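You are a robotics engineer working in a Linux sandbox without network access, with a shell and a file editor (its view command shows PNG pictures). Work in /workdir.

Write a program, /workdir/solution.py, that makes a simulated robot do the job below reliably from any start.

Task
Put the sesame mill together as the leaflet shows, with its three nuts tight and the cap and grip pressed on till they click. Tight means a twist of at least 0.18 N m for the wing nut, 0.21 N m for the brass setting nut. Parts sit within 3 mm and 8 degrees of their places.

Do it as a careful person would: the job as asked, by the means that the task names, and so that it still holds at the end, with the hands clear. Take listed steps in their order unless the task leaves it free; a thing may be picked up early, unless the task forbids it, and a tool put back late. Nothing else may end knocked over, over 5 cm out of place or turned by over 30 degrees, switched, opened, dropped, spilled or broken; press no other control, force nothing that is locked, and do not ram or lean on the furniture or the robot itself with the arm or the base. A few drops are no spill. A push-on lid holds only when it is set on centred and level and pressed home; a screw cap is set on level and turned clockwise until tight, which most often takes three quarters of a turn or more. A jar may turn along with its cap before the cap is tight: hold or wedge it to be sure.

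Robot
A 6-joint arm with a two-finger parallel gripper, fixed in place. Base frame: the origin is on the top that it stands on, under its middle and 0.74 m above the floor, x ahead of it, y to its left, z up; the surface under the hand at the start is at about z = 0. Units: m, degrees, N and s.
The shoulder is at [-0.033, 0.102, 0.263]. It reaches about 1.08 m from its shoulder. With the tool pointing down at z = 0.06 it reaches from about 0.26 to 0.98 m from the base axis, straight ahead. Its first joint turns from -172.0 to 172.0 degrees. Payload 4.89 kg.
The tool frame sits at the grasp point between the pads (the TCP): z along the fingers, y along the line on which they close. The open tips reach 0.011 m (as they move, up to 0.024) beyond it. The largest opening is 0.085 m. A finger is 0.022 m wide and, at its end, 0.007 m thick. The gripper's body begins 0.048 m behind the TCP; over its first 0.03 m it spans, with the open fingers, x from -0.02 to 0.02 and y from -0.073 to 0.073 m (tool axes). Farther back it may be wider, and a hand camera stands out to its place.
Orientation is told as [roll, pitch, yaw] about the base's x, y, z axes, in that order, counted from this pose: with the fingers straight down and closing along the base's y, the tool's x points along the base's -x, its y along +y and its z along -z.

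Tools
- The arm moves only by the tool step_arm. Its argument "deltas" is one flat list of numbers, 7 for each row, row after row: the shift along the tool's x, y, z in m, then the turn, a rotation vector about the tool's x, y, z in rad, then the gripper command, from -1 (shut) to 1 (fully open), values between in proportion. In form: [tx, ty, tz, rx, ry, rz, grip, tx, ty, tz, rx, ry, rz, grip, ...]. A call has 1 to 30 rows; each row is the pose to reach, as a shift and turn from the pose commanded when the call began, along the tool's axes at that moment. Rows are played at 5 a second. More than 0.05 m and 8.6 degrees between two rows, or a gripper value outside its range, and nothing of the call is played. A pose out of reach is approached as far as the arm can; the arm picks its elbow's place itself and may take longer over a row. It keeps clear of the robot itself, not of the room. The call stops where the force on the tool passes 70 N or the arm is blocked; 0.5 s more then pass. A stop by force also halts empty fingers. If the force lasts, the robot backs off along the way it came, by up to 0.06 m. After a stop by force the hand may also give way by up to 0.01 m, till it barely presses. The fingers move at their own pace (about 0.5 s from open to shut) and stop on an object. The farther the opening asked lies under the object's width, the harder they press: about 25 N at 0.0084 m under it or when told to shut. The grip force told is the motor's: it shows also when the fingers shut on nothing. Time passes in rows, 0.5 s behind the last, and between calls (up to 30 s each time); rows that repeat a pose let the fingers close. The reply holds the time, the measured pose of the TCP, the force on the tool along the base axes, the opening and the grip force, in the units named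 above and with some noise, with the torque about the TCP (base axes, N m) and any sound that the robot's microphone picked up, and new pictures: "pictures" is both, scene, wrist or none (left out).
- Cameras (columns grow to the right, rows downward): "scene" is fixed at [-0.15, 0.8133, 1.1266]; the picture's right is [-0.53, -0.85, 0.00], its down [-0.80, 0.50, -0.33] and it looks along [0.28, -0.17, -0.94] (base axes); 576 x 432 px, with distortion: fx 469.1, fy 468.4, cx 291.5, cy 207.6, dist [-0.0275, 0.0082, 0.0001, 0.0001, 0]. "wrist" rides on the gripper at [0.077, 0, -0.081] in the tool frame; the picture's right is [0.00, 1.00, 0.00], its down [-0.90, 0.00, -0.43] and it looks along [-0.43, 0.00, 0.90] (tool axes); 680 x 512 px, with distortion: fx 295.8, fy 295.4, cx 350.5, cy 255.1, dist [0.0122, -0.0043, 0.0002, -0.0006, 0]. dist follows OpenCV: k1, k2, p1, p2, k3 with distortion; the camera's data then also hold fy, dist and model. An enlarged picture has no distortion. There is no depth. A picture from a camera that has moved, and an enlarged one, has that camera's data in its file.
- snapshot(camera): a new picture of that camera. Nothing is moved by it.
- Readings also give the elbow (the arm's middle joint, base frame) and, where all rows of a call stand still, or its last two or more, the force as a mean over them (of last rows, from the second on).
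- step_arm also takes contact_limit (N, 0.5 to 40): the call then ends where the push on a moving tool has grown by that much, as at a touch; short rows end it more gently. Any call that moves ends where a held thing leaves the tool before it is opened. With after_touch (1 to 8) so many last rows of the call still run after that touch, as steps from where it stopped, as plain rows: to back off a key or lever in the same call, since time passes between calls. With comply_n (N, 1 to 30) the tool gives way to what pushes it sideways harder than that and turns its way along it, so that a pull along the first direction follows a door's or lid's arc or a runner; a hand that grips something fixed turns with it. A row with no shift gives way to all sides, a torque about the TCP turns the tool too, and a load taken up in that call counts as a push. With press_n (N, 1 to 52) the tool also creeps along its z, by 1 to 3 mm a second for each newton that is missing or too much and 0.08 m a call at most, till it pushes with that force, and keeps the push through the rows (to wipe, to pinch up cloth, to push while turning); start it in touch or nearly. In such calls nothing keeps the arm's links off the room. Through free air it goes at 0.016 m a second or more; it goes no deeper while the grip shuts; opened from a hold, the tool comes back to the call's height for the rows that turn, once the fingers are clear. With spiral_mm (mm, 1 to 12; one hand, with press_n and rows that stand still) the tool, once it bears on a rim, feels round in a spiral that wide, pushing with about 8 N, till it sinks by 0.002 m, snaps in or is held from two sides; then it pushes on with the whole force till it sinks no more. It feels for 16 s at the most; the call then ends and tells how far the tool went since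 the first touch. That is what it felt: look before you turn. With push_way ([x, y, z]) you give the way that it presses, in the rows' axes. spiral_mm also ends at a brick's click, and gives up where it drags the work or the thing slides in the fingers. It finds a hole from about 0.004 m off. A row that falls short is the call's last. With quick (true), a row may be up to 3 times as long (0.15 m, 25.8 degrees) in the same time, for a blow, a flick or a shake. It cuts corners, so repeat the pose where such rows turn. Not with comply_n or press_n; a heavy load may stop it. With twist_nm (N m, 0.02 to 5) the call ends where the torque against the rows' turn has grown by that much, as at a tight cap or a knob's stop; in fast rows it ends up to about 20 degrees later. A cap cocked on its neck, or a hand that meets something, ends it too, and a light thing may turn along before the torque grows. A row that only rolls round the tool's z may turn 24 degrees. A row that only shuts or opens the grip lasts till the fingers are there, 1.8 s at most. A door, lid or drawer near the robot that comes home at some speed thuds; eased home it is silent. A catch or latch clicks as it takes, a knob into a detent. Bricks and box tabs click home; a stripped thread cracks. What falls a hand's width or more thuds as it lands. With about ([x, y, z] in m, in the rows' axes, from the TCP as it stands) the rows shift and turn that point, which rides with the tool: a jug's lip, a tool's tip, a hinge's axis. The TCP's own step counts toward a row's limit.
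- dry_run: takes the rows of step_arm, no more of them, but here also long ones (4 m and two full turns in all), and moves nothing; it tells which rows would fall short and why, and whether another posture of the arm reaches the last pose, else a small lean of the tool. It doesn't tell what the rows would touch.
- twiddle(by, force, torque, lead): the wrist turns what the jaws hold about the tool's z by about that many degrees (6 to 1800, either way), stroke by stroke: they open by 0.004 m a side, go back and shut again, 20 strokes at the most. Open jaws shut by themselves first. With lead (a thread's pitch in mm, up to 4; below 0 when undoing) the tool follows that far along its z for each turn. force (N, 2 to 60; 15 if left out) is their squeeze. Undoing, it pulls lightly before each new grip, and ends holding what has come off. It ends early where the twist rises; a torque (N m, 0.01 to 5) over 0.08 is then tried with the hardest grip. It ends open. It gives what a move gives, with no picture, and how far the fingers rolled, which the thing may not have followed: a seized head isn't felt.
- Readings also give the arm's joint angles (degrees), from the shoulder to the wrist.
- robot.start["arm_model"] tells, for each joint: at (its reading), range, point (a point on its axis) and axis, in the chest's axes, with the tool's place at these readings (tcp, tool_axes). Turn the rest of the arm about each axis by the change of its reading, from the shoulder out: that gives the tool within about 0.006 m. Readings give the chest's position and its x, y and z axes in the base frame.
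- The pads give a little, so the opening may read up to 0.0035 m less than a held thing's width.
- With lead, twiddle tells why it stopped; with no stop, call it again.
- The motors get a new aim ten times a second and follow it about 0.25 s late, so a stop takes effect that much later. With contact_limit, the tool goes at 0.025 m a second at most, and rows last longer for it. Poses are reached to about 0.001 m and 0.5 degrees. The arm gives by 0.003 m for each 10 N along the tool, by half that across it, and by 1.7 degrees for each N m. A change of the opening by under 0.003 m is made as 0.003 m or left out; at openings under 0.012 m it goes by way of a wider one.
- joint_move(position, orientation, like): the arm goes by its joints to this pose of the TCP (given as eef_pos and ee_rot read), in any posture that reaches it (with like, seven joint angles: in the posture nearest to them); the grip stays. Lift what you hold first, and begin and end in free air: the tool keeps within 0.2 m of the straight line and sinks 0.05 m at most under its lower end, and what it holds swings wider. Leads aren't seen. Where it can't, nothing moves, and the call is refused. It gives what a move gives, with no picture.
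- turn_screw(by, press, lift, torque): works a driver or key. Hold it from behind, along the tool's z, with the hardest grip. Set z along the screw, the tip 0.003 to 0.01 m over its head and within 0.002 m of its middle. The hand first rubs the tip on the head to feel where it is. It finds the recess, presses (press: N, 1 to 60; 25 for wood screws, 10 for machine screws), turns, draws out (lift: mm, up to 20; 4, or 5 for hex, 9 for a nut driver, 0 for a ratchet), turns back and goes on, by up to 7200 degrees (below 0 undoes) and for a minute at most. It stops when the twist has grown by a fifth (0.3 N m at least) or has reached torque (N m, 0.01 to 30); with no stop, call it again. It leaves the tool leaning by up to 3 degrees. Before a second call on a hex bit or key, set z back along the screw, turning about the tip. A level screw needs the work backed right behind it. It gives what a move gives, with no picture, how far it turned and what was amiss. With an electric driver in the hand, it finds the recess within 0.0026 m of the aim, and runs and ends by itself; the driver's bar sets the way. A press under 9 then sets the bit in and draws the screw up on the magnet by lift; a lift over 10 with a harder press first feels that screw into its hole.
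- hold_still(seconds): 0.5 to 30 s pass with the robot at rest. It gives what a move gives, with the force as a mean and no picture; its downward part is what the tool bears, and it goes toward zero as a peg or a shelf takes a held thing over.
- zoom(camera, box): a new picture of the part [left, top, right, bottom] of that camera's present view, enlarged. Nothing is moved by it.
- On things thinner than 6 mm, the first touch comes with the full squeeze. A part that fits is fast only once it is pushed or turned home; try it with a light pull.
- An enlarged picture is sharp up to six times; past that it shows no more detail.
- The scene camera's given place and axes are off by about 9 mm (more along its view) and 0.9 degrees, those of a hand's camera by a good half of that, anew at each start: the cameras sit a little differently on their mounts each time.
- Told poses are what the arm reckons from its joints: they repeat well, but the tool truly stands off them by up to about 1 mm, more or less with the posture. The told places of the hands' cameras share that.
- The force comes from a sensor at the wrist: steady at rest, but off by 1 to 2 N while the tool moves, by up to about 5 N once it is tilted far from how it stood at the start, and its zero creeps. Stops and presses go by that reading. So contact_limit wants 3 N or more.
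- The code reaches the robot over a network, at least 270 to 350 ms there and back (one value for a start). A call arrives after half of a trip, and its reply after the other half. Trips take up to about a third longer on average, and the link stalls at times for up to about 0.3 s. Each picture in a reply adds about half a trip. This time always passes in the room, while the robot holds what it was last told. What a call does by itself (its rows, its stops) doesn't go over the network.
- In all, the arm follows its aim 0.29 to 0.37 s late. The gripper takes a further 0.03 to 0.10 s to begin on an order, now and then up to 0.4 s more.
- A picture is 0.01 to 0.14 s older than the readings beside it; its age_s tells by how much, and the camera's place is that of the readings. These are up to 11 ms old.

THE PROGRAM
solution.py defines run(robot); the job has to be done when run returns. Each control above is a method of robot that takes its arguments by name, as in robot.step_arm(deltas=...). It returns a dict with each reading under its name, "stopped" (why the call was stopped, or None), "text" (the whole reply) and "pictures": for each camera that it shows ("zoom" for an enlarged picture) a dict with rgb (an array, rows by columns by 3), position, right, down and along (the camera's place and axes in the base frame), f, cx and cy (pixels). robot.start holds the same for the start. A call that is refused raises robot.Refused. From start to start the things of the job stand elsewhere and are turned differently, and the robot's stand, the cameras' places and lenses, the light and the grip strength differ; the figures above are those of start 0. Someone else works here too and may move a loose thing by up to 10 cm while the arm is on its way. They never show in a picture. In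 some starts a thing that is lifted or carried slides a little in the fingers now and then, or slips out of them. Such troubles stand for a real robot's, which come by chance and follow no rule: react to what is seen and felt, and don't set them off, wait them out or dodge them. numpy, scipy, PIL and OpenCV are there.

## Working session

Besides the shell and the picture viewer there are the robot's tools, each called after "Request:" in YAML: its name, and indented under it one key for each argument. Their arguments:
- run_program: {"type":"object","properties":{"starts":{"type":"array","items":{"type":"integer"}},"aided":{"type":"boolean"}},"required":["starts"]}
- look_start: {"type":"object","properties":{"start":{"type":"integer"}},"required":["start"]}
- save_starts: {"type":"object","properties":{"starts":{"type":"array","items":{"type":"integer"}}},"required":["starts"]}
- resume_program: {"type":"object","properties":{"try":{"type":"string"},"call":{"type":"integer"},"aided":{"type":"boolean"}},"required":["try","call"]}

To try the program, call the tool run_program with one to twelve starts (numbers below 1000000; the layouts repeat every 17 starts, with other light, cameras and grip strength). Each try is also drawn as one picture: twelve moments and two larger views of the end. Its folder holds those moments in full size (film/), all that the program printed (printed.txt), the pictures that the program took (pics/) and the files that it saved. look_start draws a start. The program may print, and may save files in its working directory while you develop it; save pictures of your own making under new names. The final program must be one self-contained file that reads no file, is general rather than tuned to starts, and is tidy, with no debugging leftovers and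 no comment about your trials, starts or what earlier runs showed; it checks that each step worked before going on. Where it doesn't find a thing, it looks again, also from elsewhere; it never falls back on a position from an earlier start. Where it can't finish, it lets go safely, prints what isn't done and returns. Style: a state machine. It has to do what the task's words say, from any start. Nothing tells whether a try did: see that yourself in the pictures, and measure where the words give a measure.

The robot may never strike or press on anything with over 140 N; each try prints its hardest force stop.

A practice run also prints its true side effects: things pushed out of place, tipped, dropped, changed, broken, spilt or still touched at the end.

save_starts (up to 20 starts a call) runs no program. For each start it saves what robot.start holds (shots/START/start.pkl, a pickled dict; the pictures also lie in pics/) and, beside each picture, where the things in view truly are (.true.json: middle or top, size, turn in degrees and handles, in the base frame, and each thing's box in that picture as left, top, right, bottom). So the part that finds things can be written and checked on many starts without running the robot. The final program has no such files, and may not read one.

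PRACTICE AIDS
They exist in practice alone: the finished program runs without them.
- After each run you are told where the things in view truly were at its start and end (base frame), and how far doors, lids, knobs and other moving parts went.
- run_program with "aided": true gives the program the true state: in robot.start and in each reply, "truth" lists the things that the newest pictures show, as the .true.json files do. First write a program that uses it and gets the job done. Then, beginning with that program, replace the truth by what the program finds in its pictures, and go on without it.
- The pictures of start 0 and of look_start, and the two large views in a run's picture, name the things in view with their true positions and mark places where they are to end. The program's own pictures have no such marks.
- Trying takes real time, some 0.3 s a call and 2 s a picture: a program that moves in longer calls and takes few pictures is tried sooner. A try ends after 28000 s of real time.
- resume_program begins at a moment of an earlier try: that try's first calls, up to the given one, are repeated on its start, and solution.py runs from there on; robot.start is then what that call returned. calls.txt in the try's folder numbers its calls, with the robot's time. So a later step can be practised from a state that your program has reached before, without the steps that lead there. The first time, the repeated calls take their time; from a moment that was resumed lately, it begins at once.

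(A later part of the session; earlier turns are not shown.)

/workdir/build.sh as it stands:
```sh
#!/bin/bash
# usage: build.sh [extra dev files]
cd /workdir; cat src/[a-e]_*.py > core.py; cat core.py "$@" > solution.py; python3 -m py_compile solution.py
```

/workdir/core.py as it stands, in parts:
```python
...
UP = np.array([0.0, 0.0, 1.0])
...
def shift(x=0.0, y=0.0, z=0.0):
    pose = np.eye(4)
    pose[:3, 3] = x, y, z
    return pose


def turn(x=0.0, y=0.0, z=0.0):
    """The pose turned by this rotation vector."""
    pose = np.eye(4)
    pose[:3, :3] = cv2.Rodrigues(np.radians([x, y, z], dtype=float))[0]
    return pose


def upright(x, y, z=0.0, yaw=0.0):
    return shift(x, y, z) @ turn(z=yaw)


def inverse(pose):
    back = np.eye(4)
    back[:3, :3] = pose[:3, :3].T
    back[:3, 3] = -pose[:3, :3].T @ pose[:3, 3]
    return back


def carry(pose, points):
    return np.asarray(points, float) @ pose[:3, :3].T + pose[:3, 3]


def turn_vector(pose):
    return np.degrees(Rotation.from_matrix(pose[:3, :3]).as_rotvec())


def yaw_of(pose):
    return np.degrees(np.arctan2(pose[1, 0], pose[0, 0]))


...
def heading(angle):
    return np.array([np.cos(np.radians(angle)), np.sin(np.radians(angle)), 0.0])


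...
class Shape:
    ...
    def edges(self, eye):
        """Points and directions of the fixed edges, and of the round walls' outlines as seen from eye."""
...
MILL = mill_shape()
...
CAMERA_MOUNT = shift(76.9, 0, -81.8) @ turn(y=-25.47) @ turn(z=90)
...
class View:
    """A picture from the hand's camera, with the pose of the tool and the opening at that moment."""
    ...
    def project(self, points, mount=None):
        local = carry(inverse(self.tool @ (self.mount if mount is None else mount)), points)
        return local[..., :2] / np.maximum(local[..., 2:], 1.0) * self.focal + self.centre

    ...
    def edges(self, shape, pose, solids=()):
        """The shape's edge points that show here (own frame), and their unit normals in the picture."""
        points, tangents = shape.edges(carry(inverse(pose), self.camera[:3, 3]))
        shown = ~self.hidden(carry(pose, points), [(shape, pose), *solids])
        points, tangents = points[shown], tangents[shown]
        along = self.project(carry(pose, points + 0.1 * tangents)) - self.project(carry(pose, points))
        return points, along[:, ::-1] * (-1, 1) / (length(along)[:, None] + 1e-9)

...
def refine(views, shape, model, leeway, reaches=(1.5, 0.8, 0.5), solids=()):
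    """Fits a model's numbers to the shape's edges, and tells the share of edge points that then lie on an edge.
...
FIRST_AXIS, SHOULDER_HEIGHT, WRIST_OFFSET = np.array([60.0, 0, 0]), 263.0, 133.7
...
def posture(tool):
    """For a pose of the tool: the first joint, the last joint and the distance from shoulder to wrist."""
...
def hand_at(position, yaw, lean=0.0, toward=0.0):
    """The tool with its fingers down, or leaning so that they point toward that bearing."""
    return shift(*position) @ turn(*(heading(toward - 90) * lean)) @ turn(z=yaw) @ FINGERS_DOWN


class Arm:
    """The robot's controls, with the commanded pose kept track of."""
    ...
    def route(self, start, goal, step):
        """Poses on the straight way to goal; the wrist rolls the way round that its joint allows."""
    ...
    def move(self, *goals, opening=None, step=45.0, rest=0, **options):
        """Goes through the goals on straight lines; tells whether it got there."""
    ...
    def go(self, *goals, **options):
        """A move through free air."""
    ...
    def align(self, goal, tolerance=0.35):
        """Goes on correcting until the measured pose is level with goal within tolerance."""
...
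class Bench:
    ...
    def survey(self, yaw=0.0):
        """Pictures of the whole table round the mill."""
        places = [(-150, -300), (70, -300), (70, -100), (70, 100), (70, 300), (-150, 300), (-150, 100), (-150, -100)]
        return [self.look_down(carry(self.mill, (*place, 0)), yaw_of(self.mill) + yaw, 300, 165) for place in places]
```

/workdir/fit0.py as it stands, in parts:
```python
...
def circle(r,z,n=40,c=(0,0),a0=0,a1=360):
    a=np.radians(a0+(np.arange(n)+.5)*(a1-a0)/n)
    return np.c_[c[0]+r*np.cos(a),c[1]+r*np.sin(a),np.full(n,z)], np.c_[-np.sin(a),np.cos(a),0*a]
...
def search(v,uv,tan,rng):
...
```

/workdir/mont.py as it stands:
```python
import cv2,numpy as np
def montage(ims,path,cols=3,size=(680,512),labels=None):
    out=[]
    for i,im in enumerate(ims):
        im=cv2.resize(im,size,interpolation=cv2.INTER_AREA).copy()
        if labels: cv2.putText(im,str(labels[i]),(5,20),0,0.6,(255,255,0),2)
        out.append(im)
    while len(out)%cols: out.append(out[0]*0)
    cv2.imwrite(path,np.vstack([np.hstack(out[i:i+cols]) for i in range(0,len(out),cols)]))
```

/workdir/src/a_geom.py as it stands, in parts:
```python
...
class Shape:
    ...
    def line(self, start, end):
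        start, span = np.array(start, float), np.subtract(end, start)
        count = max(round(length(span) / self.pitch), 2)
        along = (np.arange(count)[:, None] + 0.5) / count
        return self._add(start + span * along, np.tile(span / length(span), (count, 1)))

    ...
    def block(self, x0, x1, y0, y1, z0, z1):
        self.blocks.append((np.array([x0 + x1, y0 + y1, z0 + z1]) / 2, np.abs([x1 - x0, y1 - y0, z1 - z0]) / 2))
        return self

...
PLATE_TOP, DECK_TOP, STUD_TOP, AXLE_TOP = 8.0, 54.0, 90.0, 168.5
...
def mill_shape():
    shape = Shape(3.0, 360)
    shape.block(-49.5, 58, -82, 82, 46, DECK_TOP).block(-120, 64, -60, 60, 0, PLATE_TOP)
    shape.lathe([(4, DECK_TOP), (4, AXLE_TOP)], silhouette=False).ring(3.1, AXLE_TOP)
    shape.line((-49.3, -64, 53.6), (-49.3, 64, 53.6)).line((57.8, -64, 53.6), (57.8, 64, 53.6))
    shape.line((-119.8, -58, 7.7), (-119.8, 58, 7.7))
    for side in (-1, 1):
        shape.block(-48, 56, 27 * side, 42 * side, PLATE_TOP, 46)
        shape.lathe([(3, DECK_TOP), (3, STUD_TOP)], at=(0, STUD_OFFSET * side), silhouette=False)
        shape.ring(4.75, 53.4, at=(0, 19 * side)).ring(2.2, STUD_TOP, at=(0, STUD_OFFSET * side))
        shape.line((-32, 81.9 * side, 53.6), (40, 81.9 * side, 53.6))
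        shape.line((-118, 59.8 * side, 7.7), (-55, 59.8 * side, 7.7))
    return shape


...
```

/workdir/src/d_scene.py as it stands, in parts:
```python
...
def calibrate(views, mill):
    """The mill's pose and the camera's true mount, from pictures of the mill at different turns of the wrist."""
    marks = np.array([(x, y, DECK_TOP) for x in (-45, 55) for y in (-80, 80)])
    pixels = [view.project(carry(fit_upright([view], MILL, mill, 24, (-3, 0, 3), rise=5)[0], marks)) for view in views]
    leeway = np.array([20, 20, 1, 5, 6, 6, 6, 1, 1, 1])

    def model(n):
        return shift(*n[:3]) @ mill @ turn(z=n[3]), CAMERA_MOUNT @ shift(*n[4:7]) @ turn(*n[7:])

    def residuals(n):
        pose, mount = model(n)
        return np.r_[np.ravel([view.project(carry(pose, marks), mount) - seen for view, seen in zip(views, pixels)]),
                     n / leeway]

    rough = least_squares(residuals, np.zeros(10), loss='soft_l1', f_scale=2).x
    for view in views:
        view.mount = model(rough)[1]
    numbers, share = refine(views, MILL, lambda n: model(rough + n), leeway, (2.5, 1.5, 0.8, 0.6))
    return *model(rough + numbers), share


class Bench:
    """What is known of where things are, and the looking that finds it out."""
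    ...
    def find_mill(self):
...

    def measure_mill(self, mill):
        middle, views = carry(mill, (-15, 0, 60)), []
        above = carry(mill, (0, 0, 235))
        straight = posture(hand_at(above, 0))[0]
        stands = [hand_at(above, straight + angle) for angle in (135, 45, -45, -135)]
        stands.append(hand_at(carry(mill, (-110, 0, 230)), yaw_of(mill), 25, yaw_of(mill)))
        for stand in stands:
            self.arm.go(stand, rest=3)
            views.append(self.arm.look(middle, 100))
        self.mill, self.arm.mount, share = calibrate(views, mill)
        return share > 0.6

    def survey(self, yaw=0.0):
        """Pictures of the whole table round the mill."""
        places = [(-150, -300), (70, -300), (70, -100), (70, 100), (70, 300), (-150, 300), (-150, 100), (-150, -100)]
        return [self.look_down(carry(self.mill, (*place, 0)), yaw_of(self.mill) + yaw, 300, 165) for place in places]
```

View /workdir/runs/009_start5/film.png

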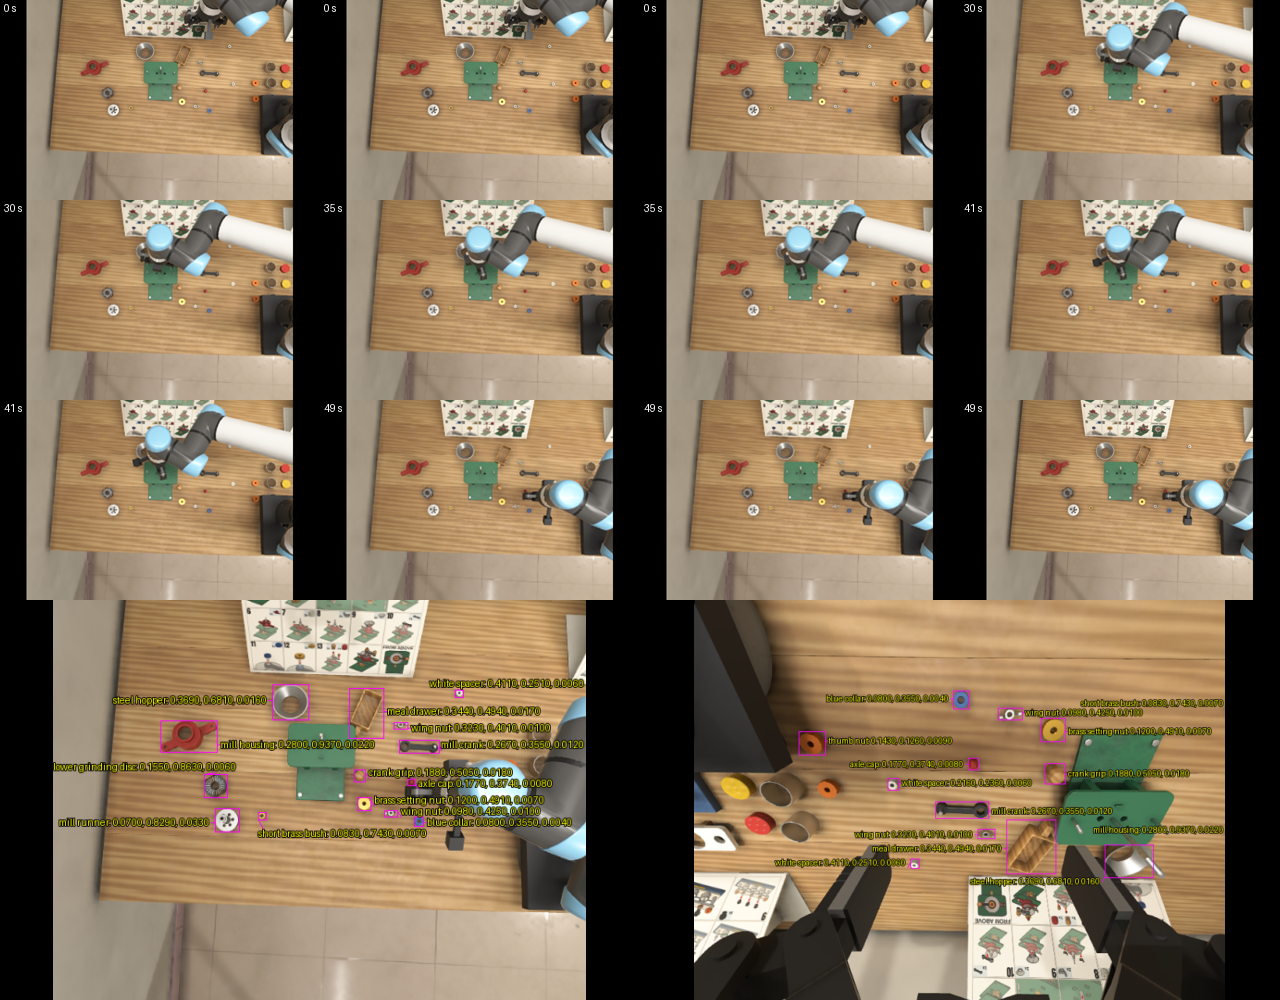

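```bash
cd /workdir; cat > devlib.py <<'E'
import pickle, numpy as np, cv2
from core import *
import core
np.set_printoptions(suppress=True,precision=2,linewidth=160)
def mkview(d):
    v=View.__new__(View); v.rgb=d['rgb']; v.gap=d['gap']; v.mount=d['mount']; v.focal=d['focal']; v.centre=d['centre']; v.tool=d['tool']
    v.size=np.array(v.rgb.shape[1::-1]); v.image=cv2.GaussianBlur(np.log(v.rgb.astype(np.float32)+20),(0,0),0.8); v._fields={}
    return v
def load(p):
    d=pickle.load(open(p,'rb')); d['views']=[mkview(x) for x in d['views']]; return d
def draw(view,items,solids=(),s=1):
    im=cv2.resize(view.rgb[...,::-1],None,fx=s,fy=s,interpolation=cv2.INTER_CUBIC).copy()
    for sh,po in items:
        p,n=view.edges(sh,po,solids)
        for q in view.project(carry(po,p)):
            cv2.circle(im,(int(round((q[0]+.5)*s-.5)),int(round((q[1]+.5)*s-.5))),1,(255,0,255),-1)
    return im
E
cat > t1.py <<'E'
from devlib import *
from mont import montage
for s in (5,8,10,12):
    d=load(f'runs/009_start{s}/survey.pkl'); vs=d['views'][1:6]
    mill,mount=d['mill'],d['mount']
    for v in vs: v.mount=mount
    def model(n): return shift(*n[:3]) @ mill @ turn(z=n[3]), mount @ shift(*n[4:7]) @ turn(*n[7:])
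    for it in range(5):
        n,sh=refine(vs,MILL,model,[20,20,5,5,6,6,6,1,1,1],(1.0,0.6))
        mill,mount=model(n)
        for v in vs: v.mount=mount
        dd=inverse(CAMERA_MOUNT)@mount
        print(s,mill[:3,3],round(yaw_of(mill),2),dd[:3,3],turn_vector(dd),round(sh,3))
    if s==5: montage([draw(v,[(MILL,mill)]) for v in vs],'tmp/a.png')
E
python3 t1.py
```

```text
5 [250.6  599.47   0.78] 0.54 [-4.2  -1.13  2.68] [-0.71 -0.25 -0.61] 0.769
5 [250.6  599.47   0.79] 0.53 [-4.19 -1.14  2.67] [-0.71 -0.25 -0.6 ] 0.766
5 [250.6  599.47   0.78] 0.54 [-4.19 -1.14  2.68] [-0.71 -0.25 -0.61] 0.768
5 [250.6  599.47   0.79] 0.53 [-4.19 -1.14  2.66] [-0.71 -0.25 -0.6 ] 0.768
5 [250.6  599.47   0.79] 0.55 [-4.21 -1.14  2.67] [-0.71 -0.24 -0.62] 0.769
8 [601.23 247.58  -2.16] -43.71 [-1.79 -3.28  6.09] [-0.2   0.63 -1.38] 0.797
8 [601.23 247.58  -2.19] -43.72 [-1.77 -3.3   6.12] [-0.21  0.62 -1.36] 0.795
8 [601.23 247.58  -2.19] -43.72 [-1.77 -3.3   6.12] [-0.21  0.62 -1.37] 0.797
8 [601.23 247.58  -2.15] -43.7 [-1.79 -3.27  6.09] [-0.2   0.63 -1.38] 0.796
8 [601.23 247.58  -2.19] -43.72 [-1.78 -3.3   6.12] [-0.21  0.62 -1.37] 0.795
10 [250.61 600.21   0.89] -0.59 [3.79 0.84 6.59] [-0.22 -0.09  0.92] 0.798
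10 [250.61 600.21   0.9 ] -0.59 [3.78 0.84 6.59] [-0.22 -0.08  0.92] 0.796
10 [250.61 600.21   0.9 ] -0.6 [3.78 0.84 6.59] [-0.22 -0.09  0.93] 0.797
10 [250.61 600.21   0.89] -0.59 [3.78 0.84 6.59] [-0.22 -0.08  0.92] 0.797
10 [250.61 600.21   0.9 ] -0.6 [3.78 0.84 6.59] [-0.22 -0.09  0.93] 0.795
12 [250.09 599.33  -2.68] -0.68 [-1.72 -2.61  5.2 ] [-0.25 -0.86  0.99] 0.782
12 [250.09 599.33  -2.68] -0.67 [-1.73 -2.61  5.2 ] [-0.25 -0.86  0.99] 0.784
12 [250.09 599.33  -2.68] -0.67 [-1.72 -2.62  5.2 ] [-0.26 -0.86  0.99] 0.784
12 [250.09 599.33  -2.68] -0.67 [-1.72 -2.61  5.2 ] [-0.25 -0.86  0.99] 0.783
12 [250.09 599.33  -2.68] -0.67 [-1.73 -2.62  5.2 ] [-0.25 -0.86  0.99] 0.783
```

View /workdir/tmp/a.png

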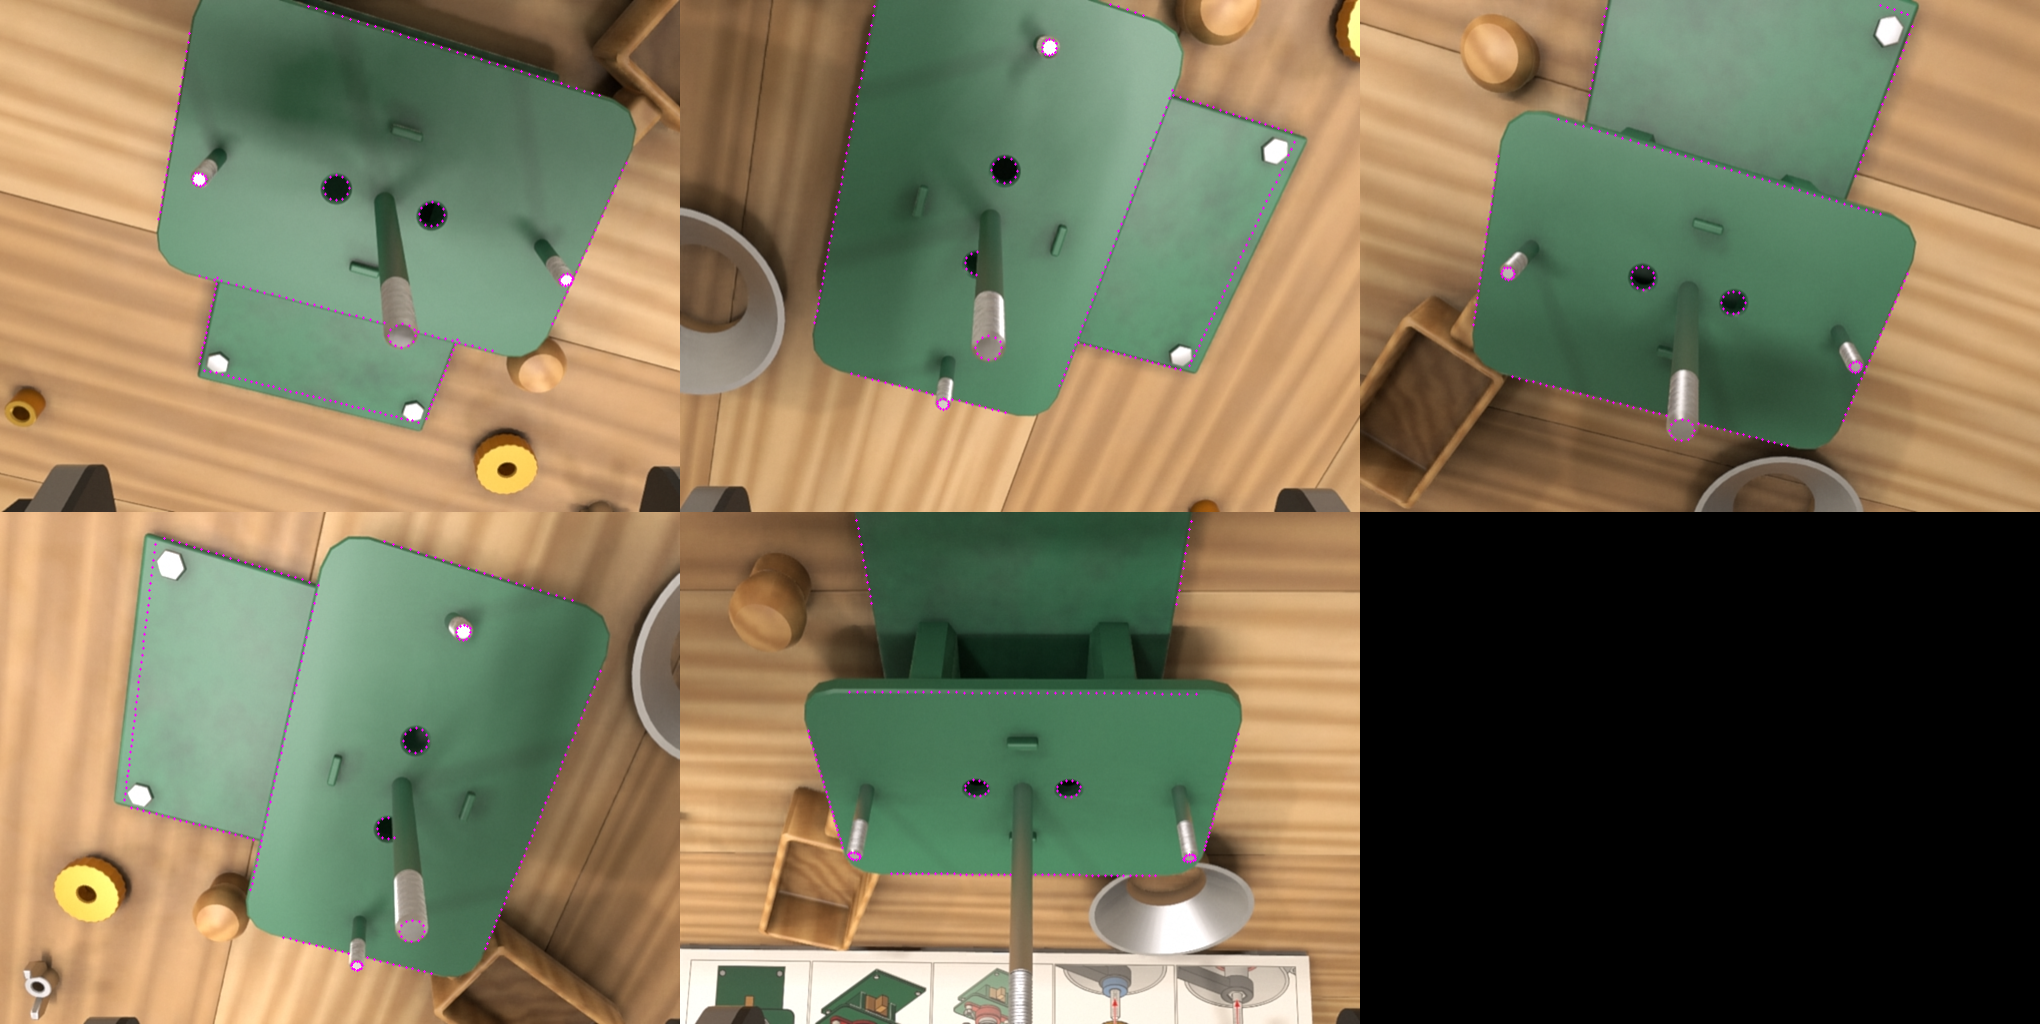

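```bash
cd /workdir; python3 - <<'E'
import json,glob,collections
zs=collections.Counter()
for f in glob.glob('shots/*/pics/*scene.true.json'):
    t=json.load(open(f))
    t=t if isinstance(t,list) else t.get('things',t)
    for x in t:
        if x['name'] in('steel hopper','mill runner'): zs[(x['name'],x['centre'][2])]+=1
print(zs)
E
python3 - <<'E'
import re
s=open('/workdir/src/d_scene.py').read()
a=s.index("    def measure_mill"); b=s.index("    def survey")
s=s[:a]+'''    def measure_mill(self, mill):
        middle, views = carry(mill, (-15, 0, 60)), []
        above = carry(mill, (0, 0, 235))
        straight = posture(hand_at(above, 0))[0]
        offsets = {150: (0, 0, 0), 90: (-50, 70, 0), 30: (-70, 0, 0), -30: (0, 0, -50), -90: (-50, -70, 0), -150: (0, 0, 0)}
        stands = [hand_at(above, straight + angle) @ shift(*offset) for angle, offset in offsets.items()]
        stands.append(hand_at(carry(mill, (-110, 0, 230)), yaw_of(mill), 25, yaw_of(mill)))
        for stand in stands:
            self.arm.go(stand, rest=3)
            views.append(self.arm.look(middle, 100))
        self.mill, self.arm.mount, share = calibrate(views, mill)
        return share > 0.6

'''+s[b:]
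s=s.replace("leeway = np.array([20, 20, 1, 5, 6, 6, 6, 1, 1, 1])","leeway = np.array([20, 20, 0.02, 5, 6, 6, 6, 1, 1, 1])")
open('/workdir/src/d_scene.py','w').write(s)
s=open('/workdir/src/a_geom.py').read()
s=s.replace("block(-120, 64, -60, 60, 0, PLATE_TOP)","block(-124, 64, -60, 60, 0, PLATE_TOP)").replace("shape.line((-119.8, -58, 7.7), (-119.8, 58, 7.7))","shape.line((-123.8, -58, 7.7), (-123.8, 58, 7.7))")
open('/workdir/src/a_geom.py','w').write(s)
E
cat > dev_probe.py <<'E'

import pickle, time
def vdump(v): return dict(rgb=v.rgb,gap=v.gap,mount=v.mount,focal=v.focal,centre=v.centre,tool=v.tool)
def dry(arm,goal):
    d=[]
    for pose in [goal]:
        step=inverse(arm.aim)@pose; d+=[*step[:3,3]/1000,*np.radians(turn_vector(step)),1]
    try: return arm.robot.dry_run(deltas=[float(x) for x in d])['text']
    except Exception as e: return 'REF '+str(e)
def run(robot):
    np.set_printoptions(suppress=True,precision=2)
    arm=Arm(robot); b=Bench(arm); log=[]
    look=arm.look
    def lk(*a,**k):
        v=look(*a,**k); log.append(v); return v
    arm.look=lk
    b.find_mill(); d=inverse(CAMERA_MOUNT)@arm.mount
    print('mill',b.mill[:3,3],round(yaw_of(b.mill),2),'mount',d[:3,3],turn_vector(d))
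    pickle.dump(dict(views=[vdump(v) for v in log],mill=b.mill,mount=arm.mount),open('survey.pkl','wb'))
    M=b.mill; y0=yaw_of(M)
    arm.go(hand_at(carry(M,(-50,-150,300)),y0),rest=2)
    for p in [(100,300,300),(100,330,300),(100,300,250),(100,300,100),(100,300,30),(100,250,30),(200,220,30),(0,300,30),(0,350,300)]:
        print(p,dry(arm,hand_at(p,0))[:230].replace('\n',' | '))
    # palm
    for gap,lean in ((16,0),(50,0)):
        arm.go(hand_at(carry(M,(0,0,230)),y0),opening=gap,rest=3)
        arm.go(hand_at(carry(M,(0,0,165)),y0),rest=3); arm.align(hand_at(carry(M,(0,0,165)),y0))
        ok=arm.move(hand_at(carry(M,(0,0,85)),y0),step=5,contact_limit=4)
        print('palm',gap,ok,arm.pose[:3,3],arm.force,arm.gap)
        arm.go(hand_at(carry(M,(0,0,230)),y0),rest=1)
    # knuckle against the axle, coming from the side
    for gap,z in ((4,104),(4,112),(20,104),(34,104)):
        arm.go(hand_at(carry(M,(-100,0,230)),y0+90),opening=gap,rest=3)
        arm.go(hand_at(carry(M,(-100,0,z)),y0+90),rest=3)
        ok=arm.move(hand_at(carry(M,(-45,0,z)),y0+90),step=3,contact_limit=3)
        print('knuckle',gap,z,ok,carry(inverse(M),arm.pose[:3,3]),arm.force,arm.torque,arm.gap)
        arm.go(hand_at(carry(M,(-100,0,z)),y0+90),hand_at(carry(M,(-100,0,230)),y0+90),rest=1)
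    # camera underside on the axle
    for x in (45,60,77,92):
        arm.go(hand_at(carry(M,(-x,0,200)),y0+180),opening=4,rest=3)
        ok=arm.move(hand_at(carry(M,(-x,0,82)),y0+180),step=5,contact_limit=3)
        print('camera',x,ok,carry(inverse(M),arm.pose[:3,3]),arm.force)
        arm.go(hand_at(carry(M,(-x,0,200)),y0+180))
E
./build.sh dev_probe.py
```

```text
Counter({('mill runner', 0.033): 36, ('steel hopper', 0.016): 36})
```

Request:
run_program:
  starts: [5]

```text
start 5: the program ran to its end; ended at 167 s after 69 calls; force stops 0; side effects: none; picture: runs/010_start5/film.png
truly, at the start (base frame, m): meal drawer middle [0.344, 0.494, 0.017], turned -112.0 degrees; short brass bush middle [0.083, 0.743, 0.007], turned -121.0 degrees; lower grinding disc middle [0.155, 0.863, 0.006], turned -58.0 degrees; mill runner middle [0.07, 0.829, 0.033], turned -82.0 degrees; mill housing middle [0.28, 0.937, 0.022], turned -64.0 degrees; white spacer middle [0.216, 0.236, 0.006], turned -76.0 degrees; white spacer middle [0.411, 0.251, 0.006], turned -97.0 degrees; steel hopper middle [0.369, 0.681, 0.016], turned -75.0 degrees; mill crank middle [0.267, 0.355, 0.012], turned -92.0 degrees; blue collar middle [0.08, 0.355, 0.004], turned -61.0 degrees; wing nut middle [0.098, 0.425, 0.01], turned -79.0 degrees; wing nut middle [0.323, 0.401, 0.01], turned -87.0 degrees; crank grip middle [0.188, 0.505, 0.018], turned -67.0 degrees; brass setting nut middle [0.12, 0.491, 0.007], turned -113.0 degrees; axle cap middle [0.177, 0.374, 0.008], turned -93.0 degrees; mill leaflet middle [0.55, 0.578, 0.133], turned -91.0 degrees
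truly, at the end (base frame, m): meal drawer middle [0.344, 0.494, 0.017], turned -112.0 degrees; short brass bush middle [0.083, 0.743, 0.007], turned -121.0 degrees; lower grinding disc middle [0.155, 0.863, 0.006], turned -58.0 degrees; mill runner middle [0.07, 0.829, 0.033], turned -82.0 degrees; mill housing middle [0.28, 0.937, 0.022], turned -64.0 degrees; white spacer middle [0.216, 0.236, 0.006], turned -76.0 degrees; steel hopper middle [0.369, 0.681, 0.016], turned -75.0 degrees; mill crank middle [0.267, 0.355, 0.012], turned -92.0 degrees; blue collar middle [0.08, 0.355, 0.004], turned -61.0 degrees; wing nut middle [0.098, 0.425, 0.01], turned -79.0 degrees; crank grip middle [0.188, 0.505, 0.018], turned -67.0 degrees; brass setting nut middle [0.12, 0.491, 0.007], turned -113.0 degrees; axle cap middle [0.177, 0.374, 0.008], turned -93.0 degrees; mill leaflet middle [0.55, 0.578, 0.133], turned -91.0 degrees
mill [250.49 599.47   0.01] 0.02 mount [-3.34 -0.49  3.2 ] [-0.5  -0.49 -0.15]
(100, 300, 300) would fall short: row 1 (row 1: the arm would meet the robot's body; short by 0.082 m and 0.0 degrees; no clear posture reaches the last pose from here; it does with the tool turned by [-30.0, 0.0, 0.0] degrees about the base axes
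(100, 330, 300) would fall short: row 1 (row 1: the arm would meet the robot's body; short by 0.054 m and 0.0 degrees; no clear posture reaches the last pose from here; it does with the tool turned by [-15.0, 0.0, 0.0] degrees about the base axes
(100, 300, 250) would fall short: row 1 (row 1: the arm would meet the robot's body; short by 0.072 m and 0.0 degrees; no clear posture reaches the last pose from here; it does with the tool turned by [-15.0, 0.0, 0.0] degrees about the base axes
(100, 300, 100) every row is in reach
(100, 300, 30) every row is in reach
(100, 250, 30) would fall short: row 1 (row 1: the arm would meet the robot's body; short by 0.038 m and 0.0 degrees; another posture of the arm reaches the last pose)
(200, 220, 30) would fall short: row 1 (row 1: the arm would meet the robot's body; short by 0.032 m and 0.0 degrees; no clear posture reaches the last pose from here; it does with the tool turned by [-15.0, 0.0, 0.0] degrees about the base axes
(0, 300, 30) every row is in reach
(0, 350, 300) would fall short: row 1 (row 1: the arm would meet the robot's body; short by 0.063 m and 0.0 degrees; no clear posture reaches the last pose from here; it does with the tool turned by [-15.0, 0.0, 0.0] degrees about the base axes
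palm 16 False [250.  599.5 120.6] [-0.5  0.4  1.6] 15.5
palm 50 False [250.6 599.5 120.7] [-0.1  0.2  1. ] 50.5
knuckle 4 104 False [-65.69  -0.24 103.69] [-0.8  0.  -0.2] [-0.01 -0.12  0.  ] 4.0
knuckle 4 112 False [-60.99   0.85 112.19] [-1.2  1.3  0. ] [-0.21 -0.17  0.01] 4.0
knuckle 20 104 False [-67.19  -0.84 103.99] [-0.5  1.  -0.5] [-0.17 -0.08  0.02] 20.0
knuckle 34 104 False [-67.39   0.26 103.59] [ 0.   0.2 -0.5] [-0.04  0.    0.03] 34.0
camera 45 True [-44.99   0.25  82.39] [0.7 0.9 0.3]
camera 60 True [-59.99  -0.15  82.49] [0.  1.1 0.2]
camera 77 False [-77.09   0.26  82.99] [0.8 0.9 0.7]
camera 92 True [-92.49  -0.13  82.09] [-0.4  0.1  0.5]
```

```bash
cd /workdir; python3 - <<'E'
import json,glob,numpy as np
rows=[]
for s in range(17):
    for f in glob.glob(f'shots/{s}/pics/*scene.true.json'):
        t=json.load(open(f)); t=t if isinstance(t,list) else t.get('things',t)
        for x in t:
            c=np.array(x['centre'])*1000
            rows.append((round(np.hypot(c[0]-60,c[1])),s,x['name'],c[:2].tolist()))
rows.sort()
for r in rows[:25]: print(r)
print([ (r[0],r[1],r[2][:10]) for r in rows[-25:]])
E
cat > dev_reach.py <<'E'

import re
def run(robot):
    arm=Arm(robot)
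    arm.go(hand_at((300,400,300),0),rest=2)
    for brg in (50,90):
      for z in (20,60,120,180,240,300):
        out=[]
        for rel in range(-135,181,45):
            a=hand_at(FIRST_AXIS+heading(brg)*480+UP*z,brg+rel); g=hand_at(FIRST_AXIS+heading(brg)*180+UP*z,brg+rel)
            if not abs(posture(g)[1])<170: out.append('  -'); continue
            rows=arm.route(arm.aim,a,300); rows=[rows[len(rows)//2],rows[-1],g]; d=[]
            for pose in rows:
                step=inverse(arm.aim)@pose; d+=[*step[:3,3]/1000,*np.radians(turn_vector(step)),1]
            try: t=robot.dry_run(deltas=[float(x) for x in d])['text']
            except Exception as e: t='REF '+str(e)
            m=re.search(r'row 3: ([^;]*); short by ([\d.]+)',t)
            out.append('%3d%s'%(180+1000*float(m.group(2)),'' if 'body' in m.group(1) else '*') if m else t[:20])
        print(brg,z,*out)
E
./build.sh dev_reach.py
```

```text
(206, 0, 'thumb nut', [223.0, 126.0])
(206, 13, 'thumb nut', [223.0, 126.0])
(221, 4, 'white spacer', [79.0, 220.0])
(235, 12, 'white spacer', [156.0, 214.0])
(237, 2, 'white spacer', [194.0, 196.0])
(244, 10, 'white spacer', [147.0, 228.0])
(249, 15, 'forming tube', [303.0, 52.0])
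(263, 13, 'white spacer', [130.0, 254.0])
(280, 3, 'white spacer', [211.0, 236.0])
(280, 16, 'white spacer', [204.0, 240.0])
(281, 9, 'white spacer', [228.0, 225.0])
(281, 12, 'white spacer', [247.0, 210.0])
(283, 5, 'white spacer', [216.0, 236.0])
(286, 16, 'wing nut', [102.0, 283.0])
(288, 8, 'blue collar', [342.0, 57.0])
(290, 0, 'white spacer', [258.0, 212.0])
(296, 1, 'white spacer', [97.0, 294.0])
(299, 6, 'wing nut', [104.0, 296.0])
(303, 3, 'white spacer', [270.0, 218.0])
(309, 16, 'axle cap', [162.0, 292.0])
(313, 0, 'white spacer', [167.0, 294.0])
(313, 6, 'axle cap', [210.0, 275.0])
(314, 8, 'white spacer', [373.0, 22.0])
(318, 12, 'wing nut', [104.0, 315.0])
(321, 14, 'white spacer', [226.0, 275.0])
[(898, 1, 'lower grin'), (899, 0, 'lower grin'), (907, 4, 'lower grin'), (907, 11, 'lower grin'), (914, 10, 'lower grin'), (919, 7, 'lower grin'), (924, 12, 'mill housi'), (929, 12, 'lower grin'), (931, 11, 'mill housi'), (933, 2, 'lower grin'), (935, 8, 'mill housi'), (943, 6, 'mill housi'), (953, 3, 'mill housi'), (954, 2, 'mill housi'), (957, 15, 'mill housi'), (962, 5, 'mill housi'), (967, 4, 'mill housi'), (970, 1, 'mill housi'), (975, 13, 'mill housi'), (977, 10, 'mill housi'), (980, 9, 'mill housi'), (980, 14, 'mill housi'), (980, 16, 'mill housi'), (982, 7, 'mill housi'), (985, 0, 'mill housi')]
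```

Request:
resume_program:
  try: "010_start5"
  call: 2

```text
start 5: the program ran to its end; ended at 30 s after 85 calls; force stops 0; side effects: none; picture: runs/011_start5/film.png
truly, at the start (base frame, m): meal drawer middle [0.344, 0.494, 0.017], turned -112.0 degrees; short brass bush middle [0.083, 0.743, 0.007], turned -121.0 degrees; lower grinding disc middle [0.155, 0.863, 0.006], turned -58.0 degrees; mill runner middle [0.07, 0.829, 0.033], turned -82.0 degrees; mill housing middle [0.28, 0.937, 0.022], turned -64.0 degrees; white spacer middle [0.216, 0.236, 0.006], turned -76.0 degrees; white spacer middle [0.411, 0.251, 0.006], turned -97.0 degrees; steel hopper middle [0.369, 0.681, 0.016], turned -75.0 degrees; mill crank middle [0.267, 0.355, 0.012], turned -92.0 degrees; blue collar middle [0.08, 0.355, 0.004], turned -61.0 degrees; wing nut middle [0.098, 0.425, 0.01], turned -79.0 degrees; wing nut middle [0.323, 0.401, 0.01], turned -87.0 degrees; crank grip middle [0.188, 0.505, 0.018], turned -67.0 degrees; brass setting nut middle [0.12, 0.491, 0.007], turned -113.0 degrees; axle cap middle [0.177, 0.374, 0.008], turned -93.0 degrees; mill leaflet middle [0.55, 0.578, 0.133], turned -91.0 degrees
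truly, at the end (base frame, m): meal drawer middle [0.344, 0.494, 0.017], turned -112.0 degrees; short brass bush middle [0.083, 0.743, 0.007], turned -121.0 degrees; lower grinding disc middle [0.155, 0.863, 0.006], turned -58.0 degrees; mill runner middle [0.07, 0.829, 0.033], turned -82.0 degrees; mill housing middle [0.28, 0.937, 0.022], turned -64.0 degrees; white spacer middle [0.216, 0.236, 0.006], turned -76.0 degrees; white spacer middle [0.411, 0.251, 0.006], turned -97.0 degrees; steel hopper middle [0.369, 0.681, 0.016], turned -75.0 degrees; mill crank middle [0.267, 0.355, 0.012], turned -92.0 degrees; blue collar middle [0.08, 0.355, 0.004], turned -61.0 degrees; wing nut middle [0.098, 0.425, 0.01], turned -79.0 degrees; wing nut middle [0.323, 0.401, 0.01], turned -87.0 degrees; crank grip middle [0.188, 0.505, 0.018], turned -67.0 degrees; brass setting nut middle [0.12, 0.491, 0.007], turned -113.0 degrees; axle cap middle [0.177, 0.374, 0.008], turned -93.0 degrees; mill leaflet middle [0.55, 0.578, 0.133], turned -91.0 degrees
50 20 285 285 285 285 285 285   - 285
50 60 277 277 277 277 277 277   - 277
50 120 255 255 255 255 255 255   - 255
50 180 210 194 227 196 210 192   - 192
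50 240 211 191 199 192 211 191   - 192
50 300 192 every row is in reac every row is in reac 183 192 every row is in reac   - 183
90 20 285 285 285 285 285 285   - 285
90 60 276 276 276 276 276 276   - 276
90 120 259 259 259 259 259 259   - 259
90 180 314 314 314 314 314 314   - 314
90 240 350 350 350 350 350 350   - 350
90 300 376 376 376 376 376 376   - 376
```

```bash
cd /workdir; python3 - <<'E'
import json,glob,numpy as np
from core import *
for s in range(17):
    for f in glob.glob(f'shots/{s}/pics/*scene.true.json'):
        t=json.load(open(f)); t=t if isinstance(t,list) else t.get('things',t)
        M=upright(601.2,247.6,0,-43.7) if s==8 else upright(250.4,599.6)
        print(s,[(x['name'],carry(inverse(M),np.array(x['centre'])*1000).round().tolist(),x.get('turn',x.get('yaw')),x.get('size')) for x in t if 'leaflet' in x['name']])
print(t[0]); print(set(x['name'] for s in range(17) for f in glob.glob(f'shots/{s}/pics/*.true.json') for x in (lambda t:t if isinstance(t,list) else t.get('things',t))(json.load(open(f)))))
E
cat runs/011_start5/calls.txt | head -8
```

```text
0 []
1 []
2 []
3 []
4 []
5 [('mill leaflet', [300.0, -22.0, 133.0], -91.0, [0.42, 0.193, 0.265])]
6 [('mill leaflet', [297.0, -77.0, 133.0], -92.0, [0.42, 0.193, 0.265])]
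7 []
8 []
9 []
10 [('mill leaflet', [300.0, 41.0, 133.0], -88.0, [0.42, 0.193, 0.265])]
11 []
12 []
13 []
14 []
15 []
16 []
{'name': 'meal drawer', 'centre': [0.367, 0.499, 0.017], 'size': [0.052, 0.12, 0.034], 'yaw': -103.0, 'tilt': 0, 'foot_top_z': [0.0, 0.034], 'box': [383, 194, 438, 234]}
{'axle cap', 'short brass bush', 'forming tube', 'blue collar', 'mill runner', 'steel hopper', 'crank grip', 'mill crank', 'meal drawer', 'lower grinding disc', 'white spacer', 'mill leaflet', 'thumb nut', 'brass setting nut', 'mill housing', 'wing nut'}
1 0.2 s snapshot
2 1.5 s step_arm
3 3.5 s step_arm
4 3.9 s dry_run
5 4.2 s dry_run
6 4.5 s dry_run
7 4.8 s dry_run
8 5.1 s dry_run
```

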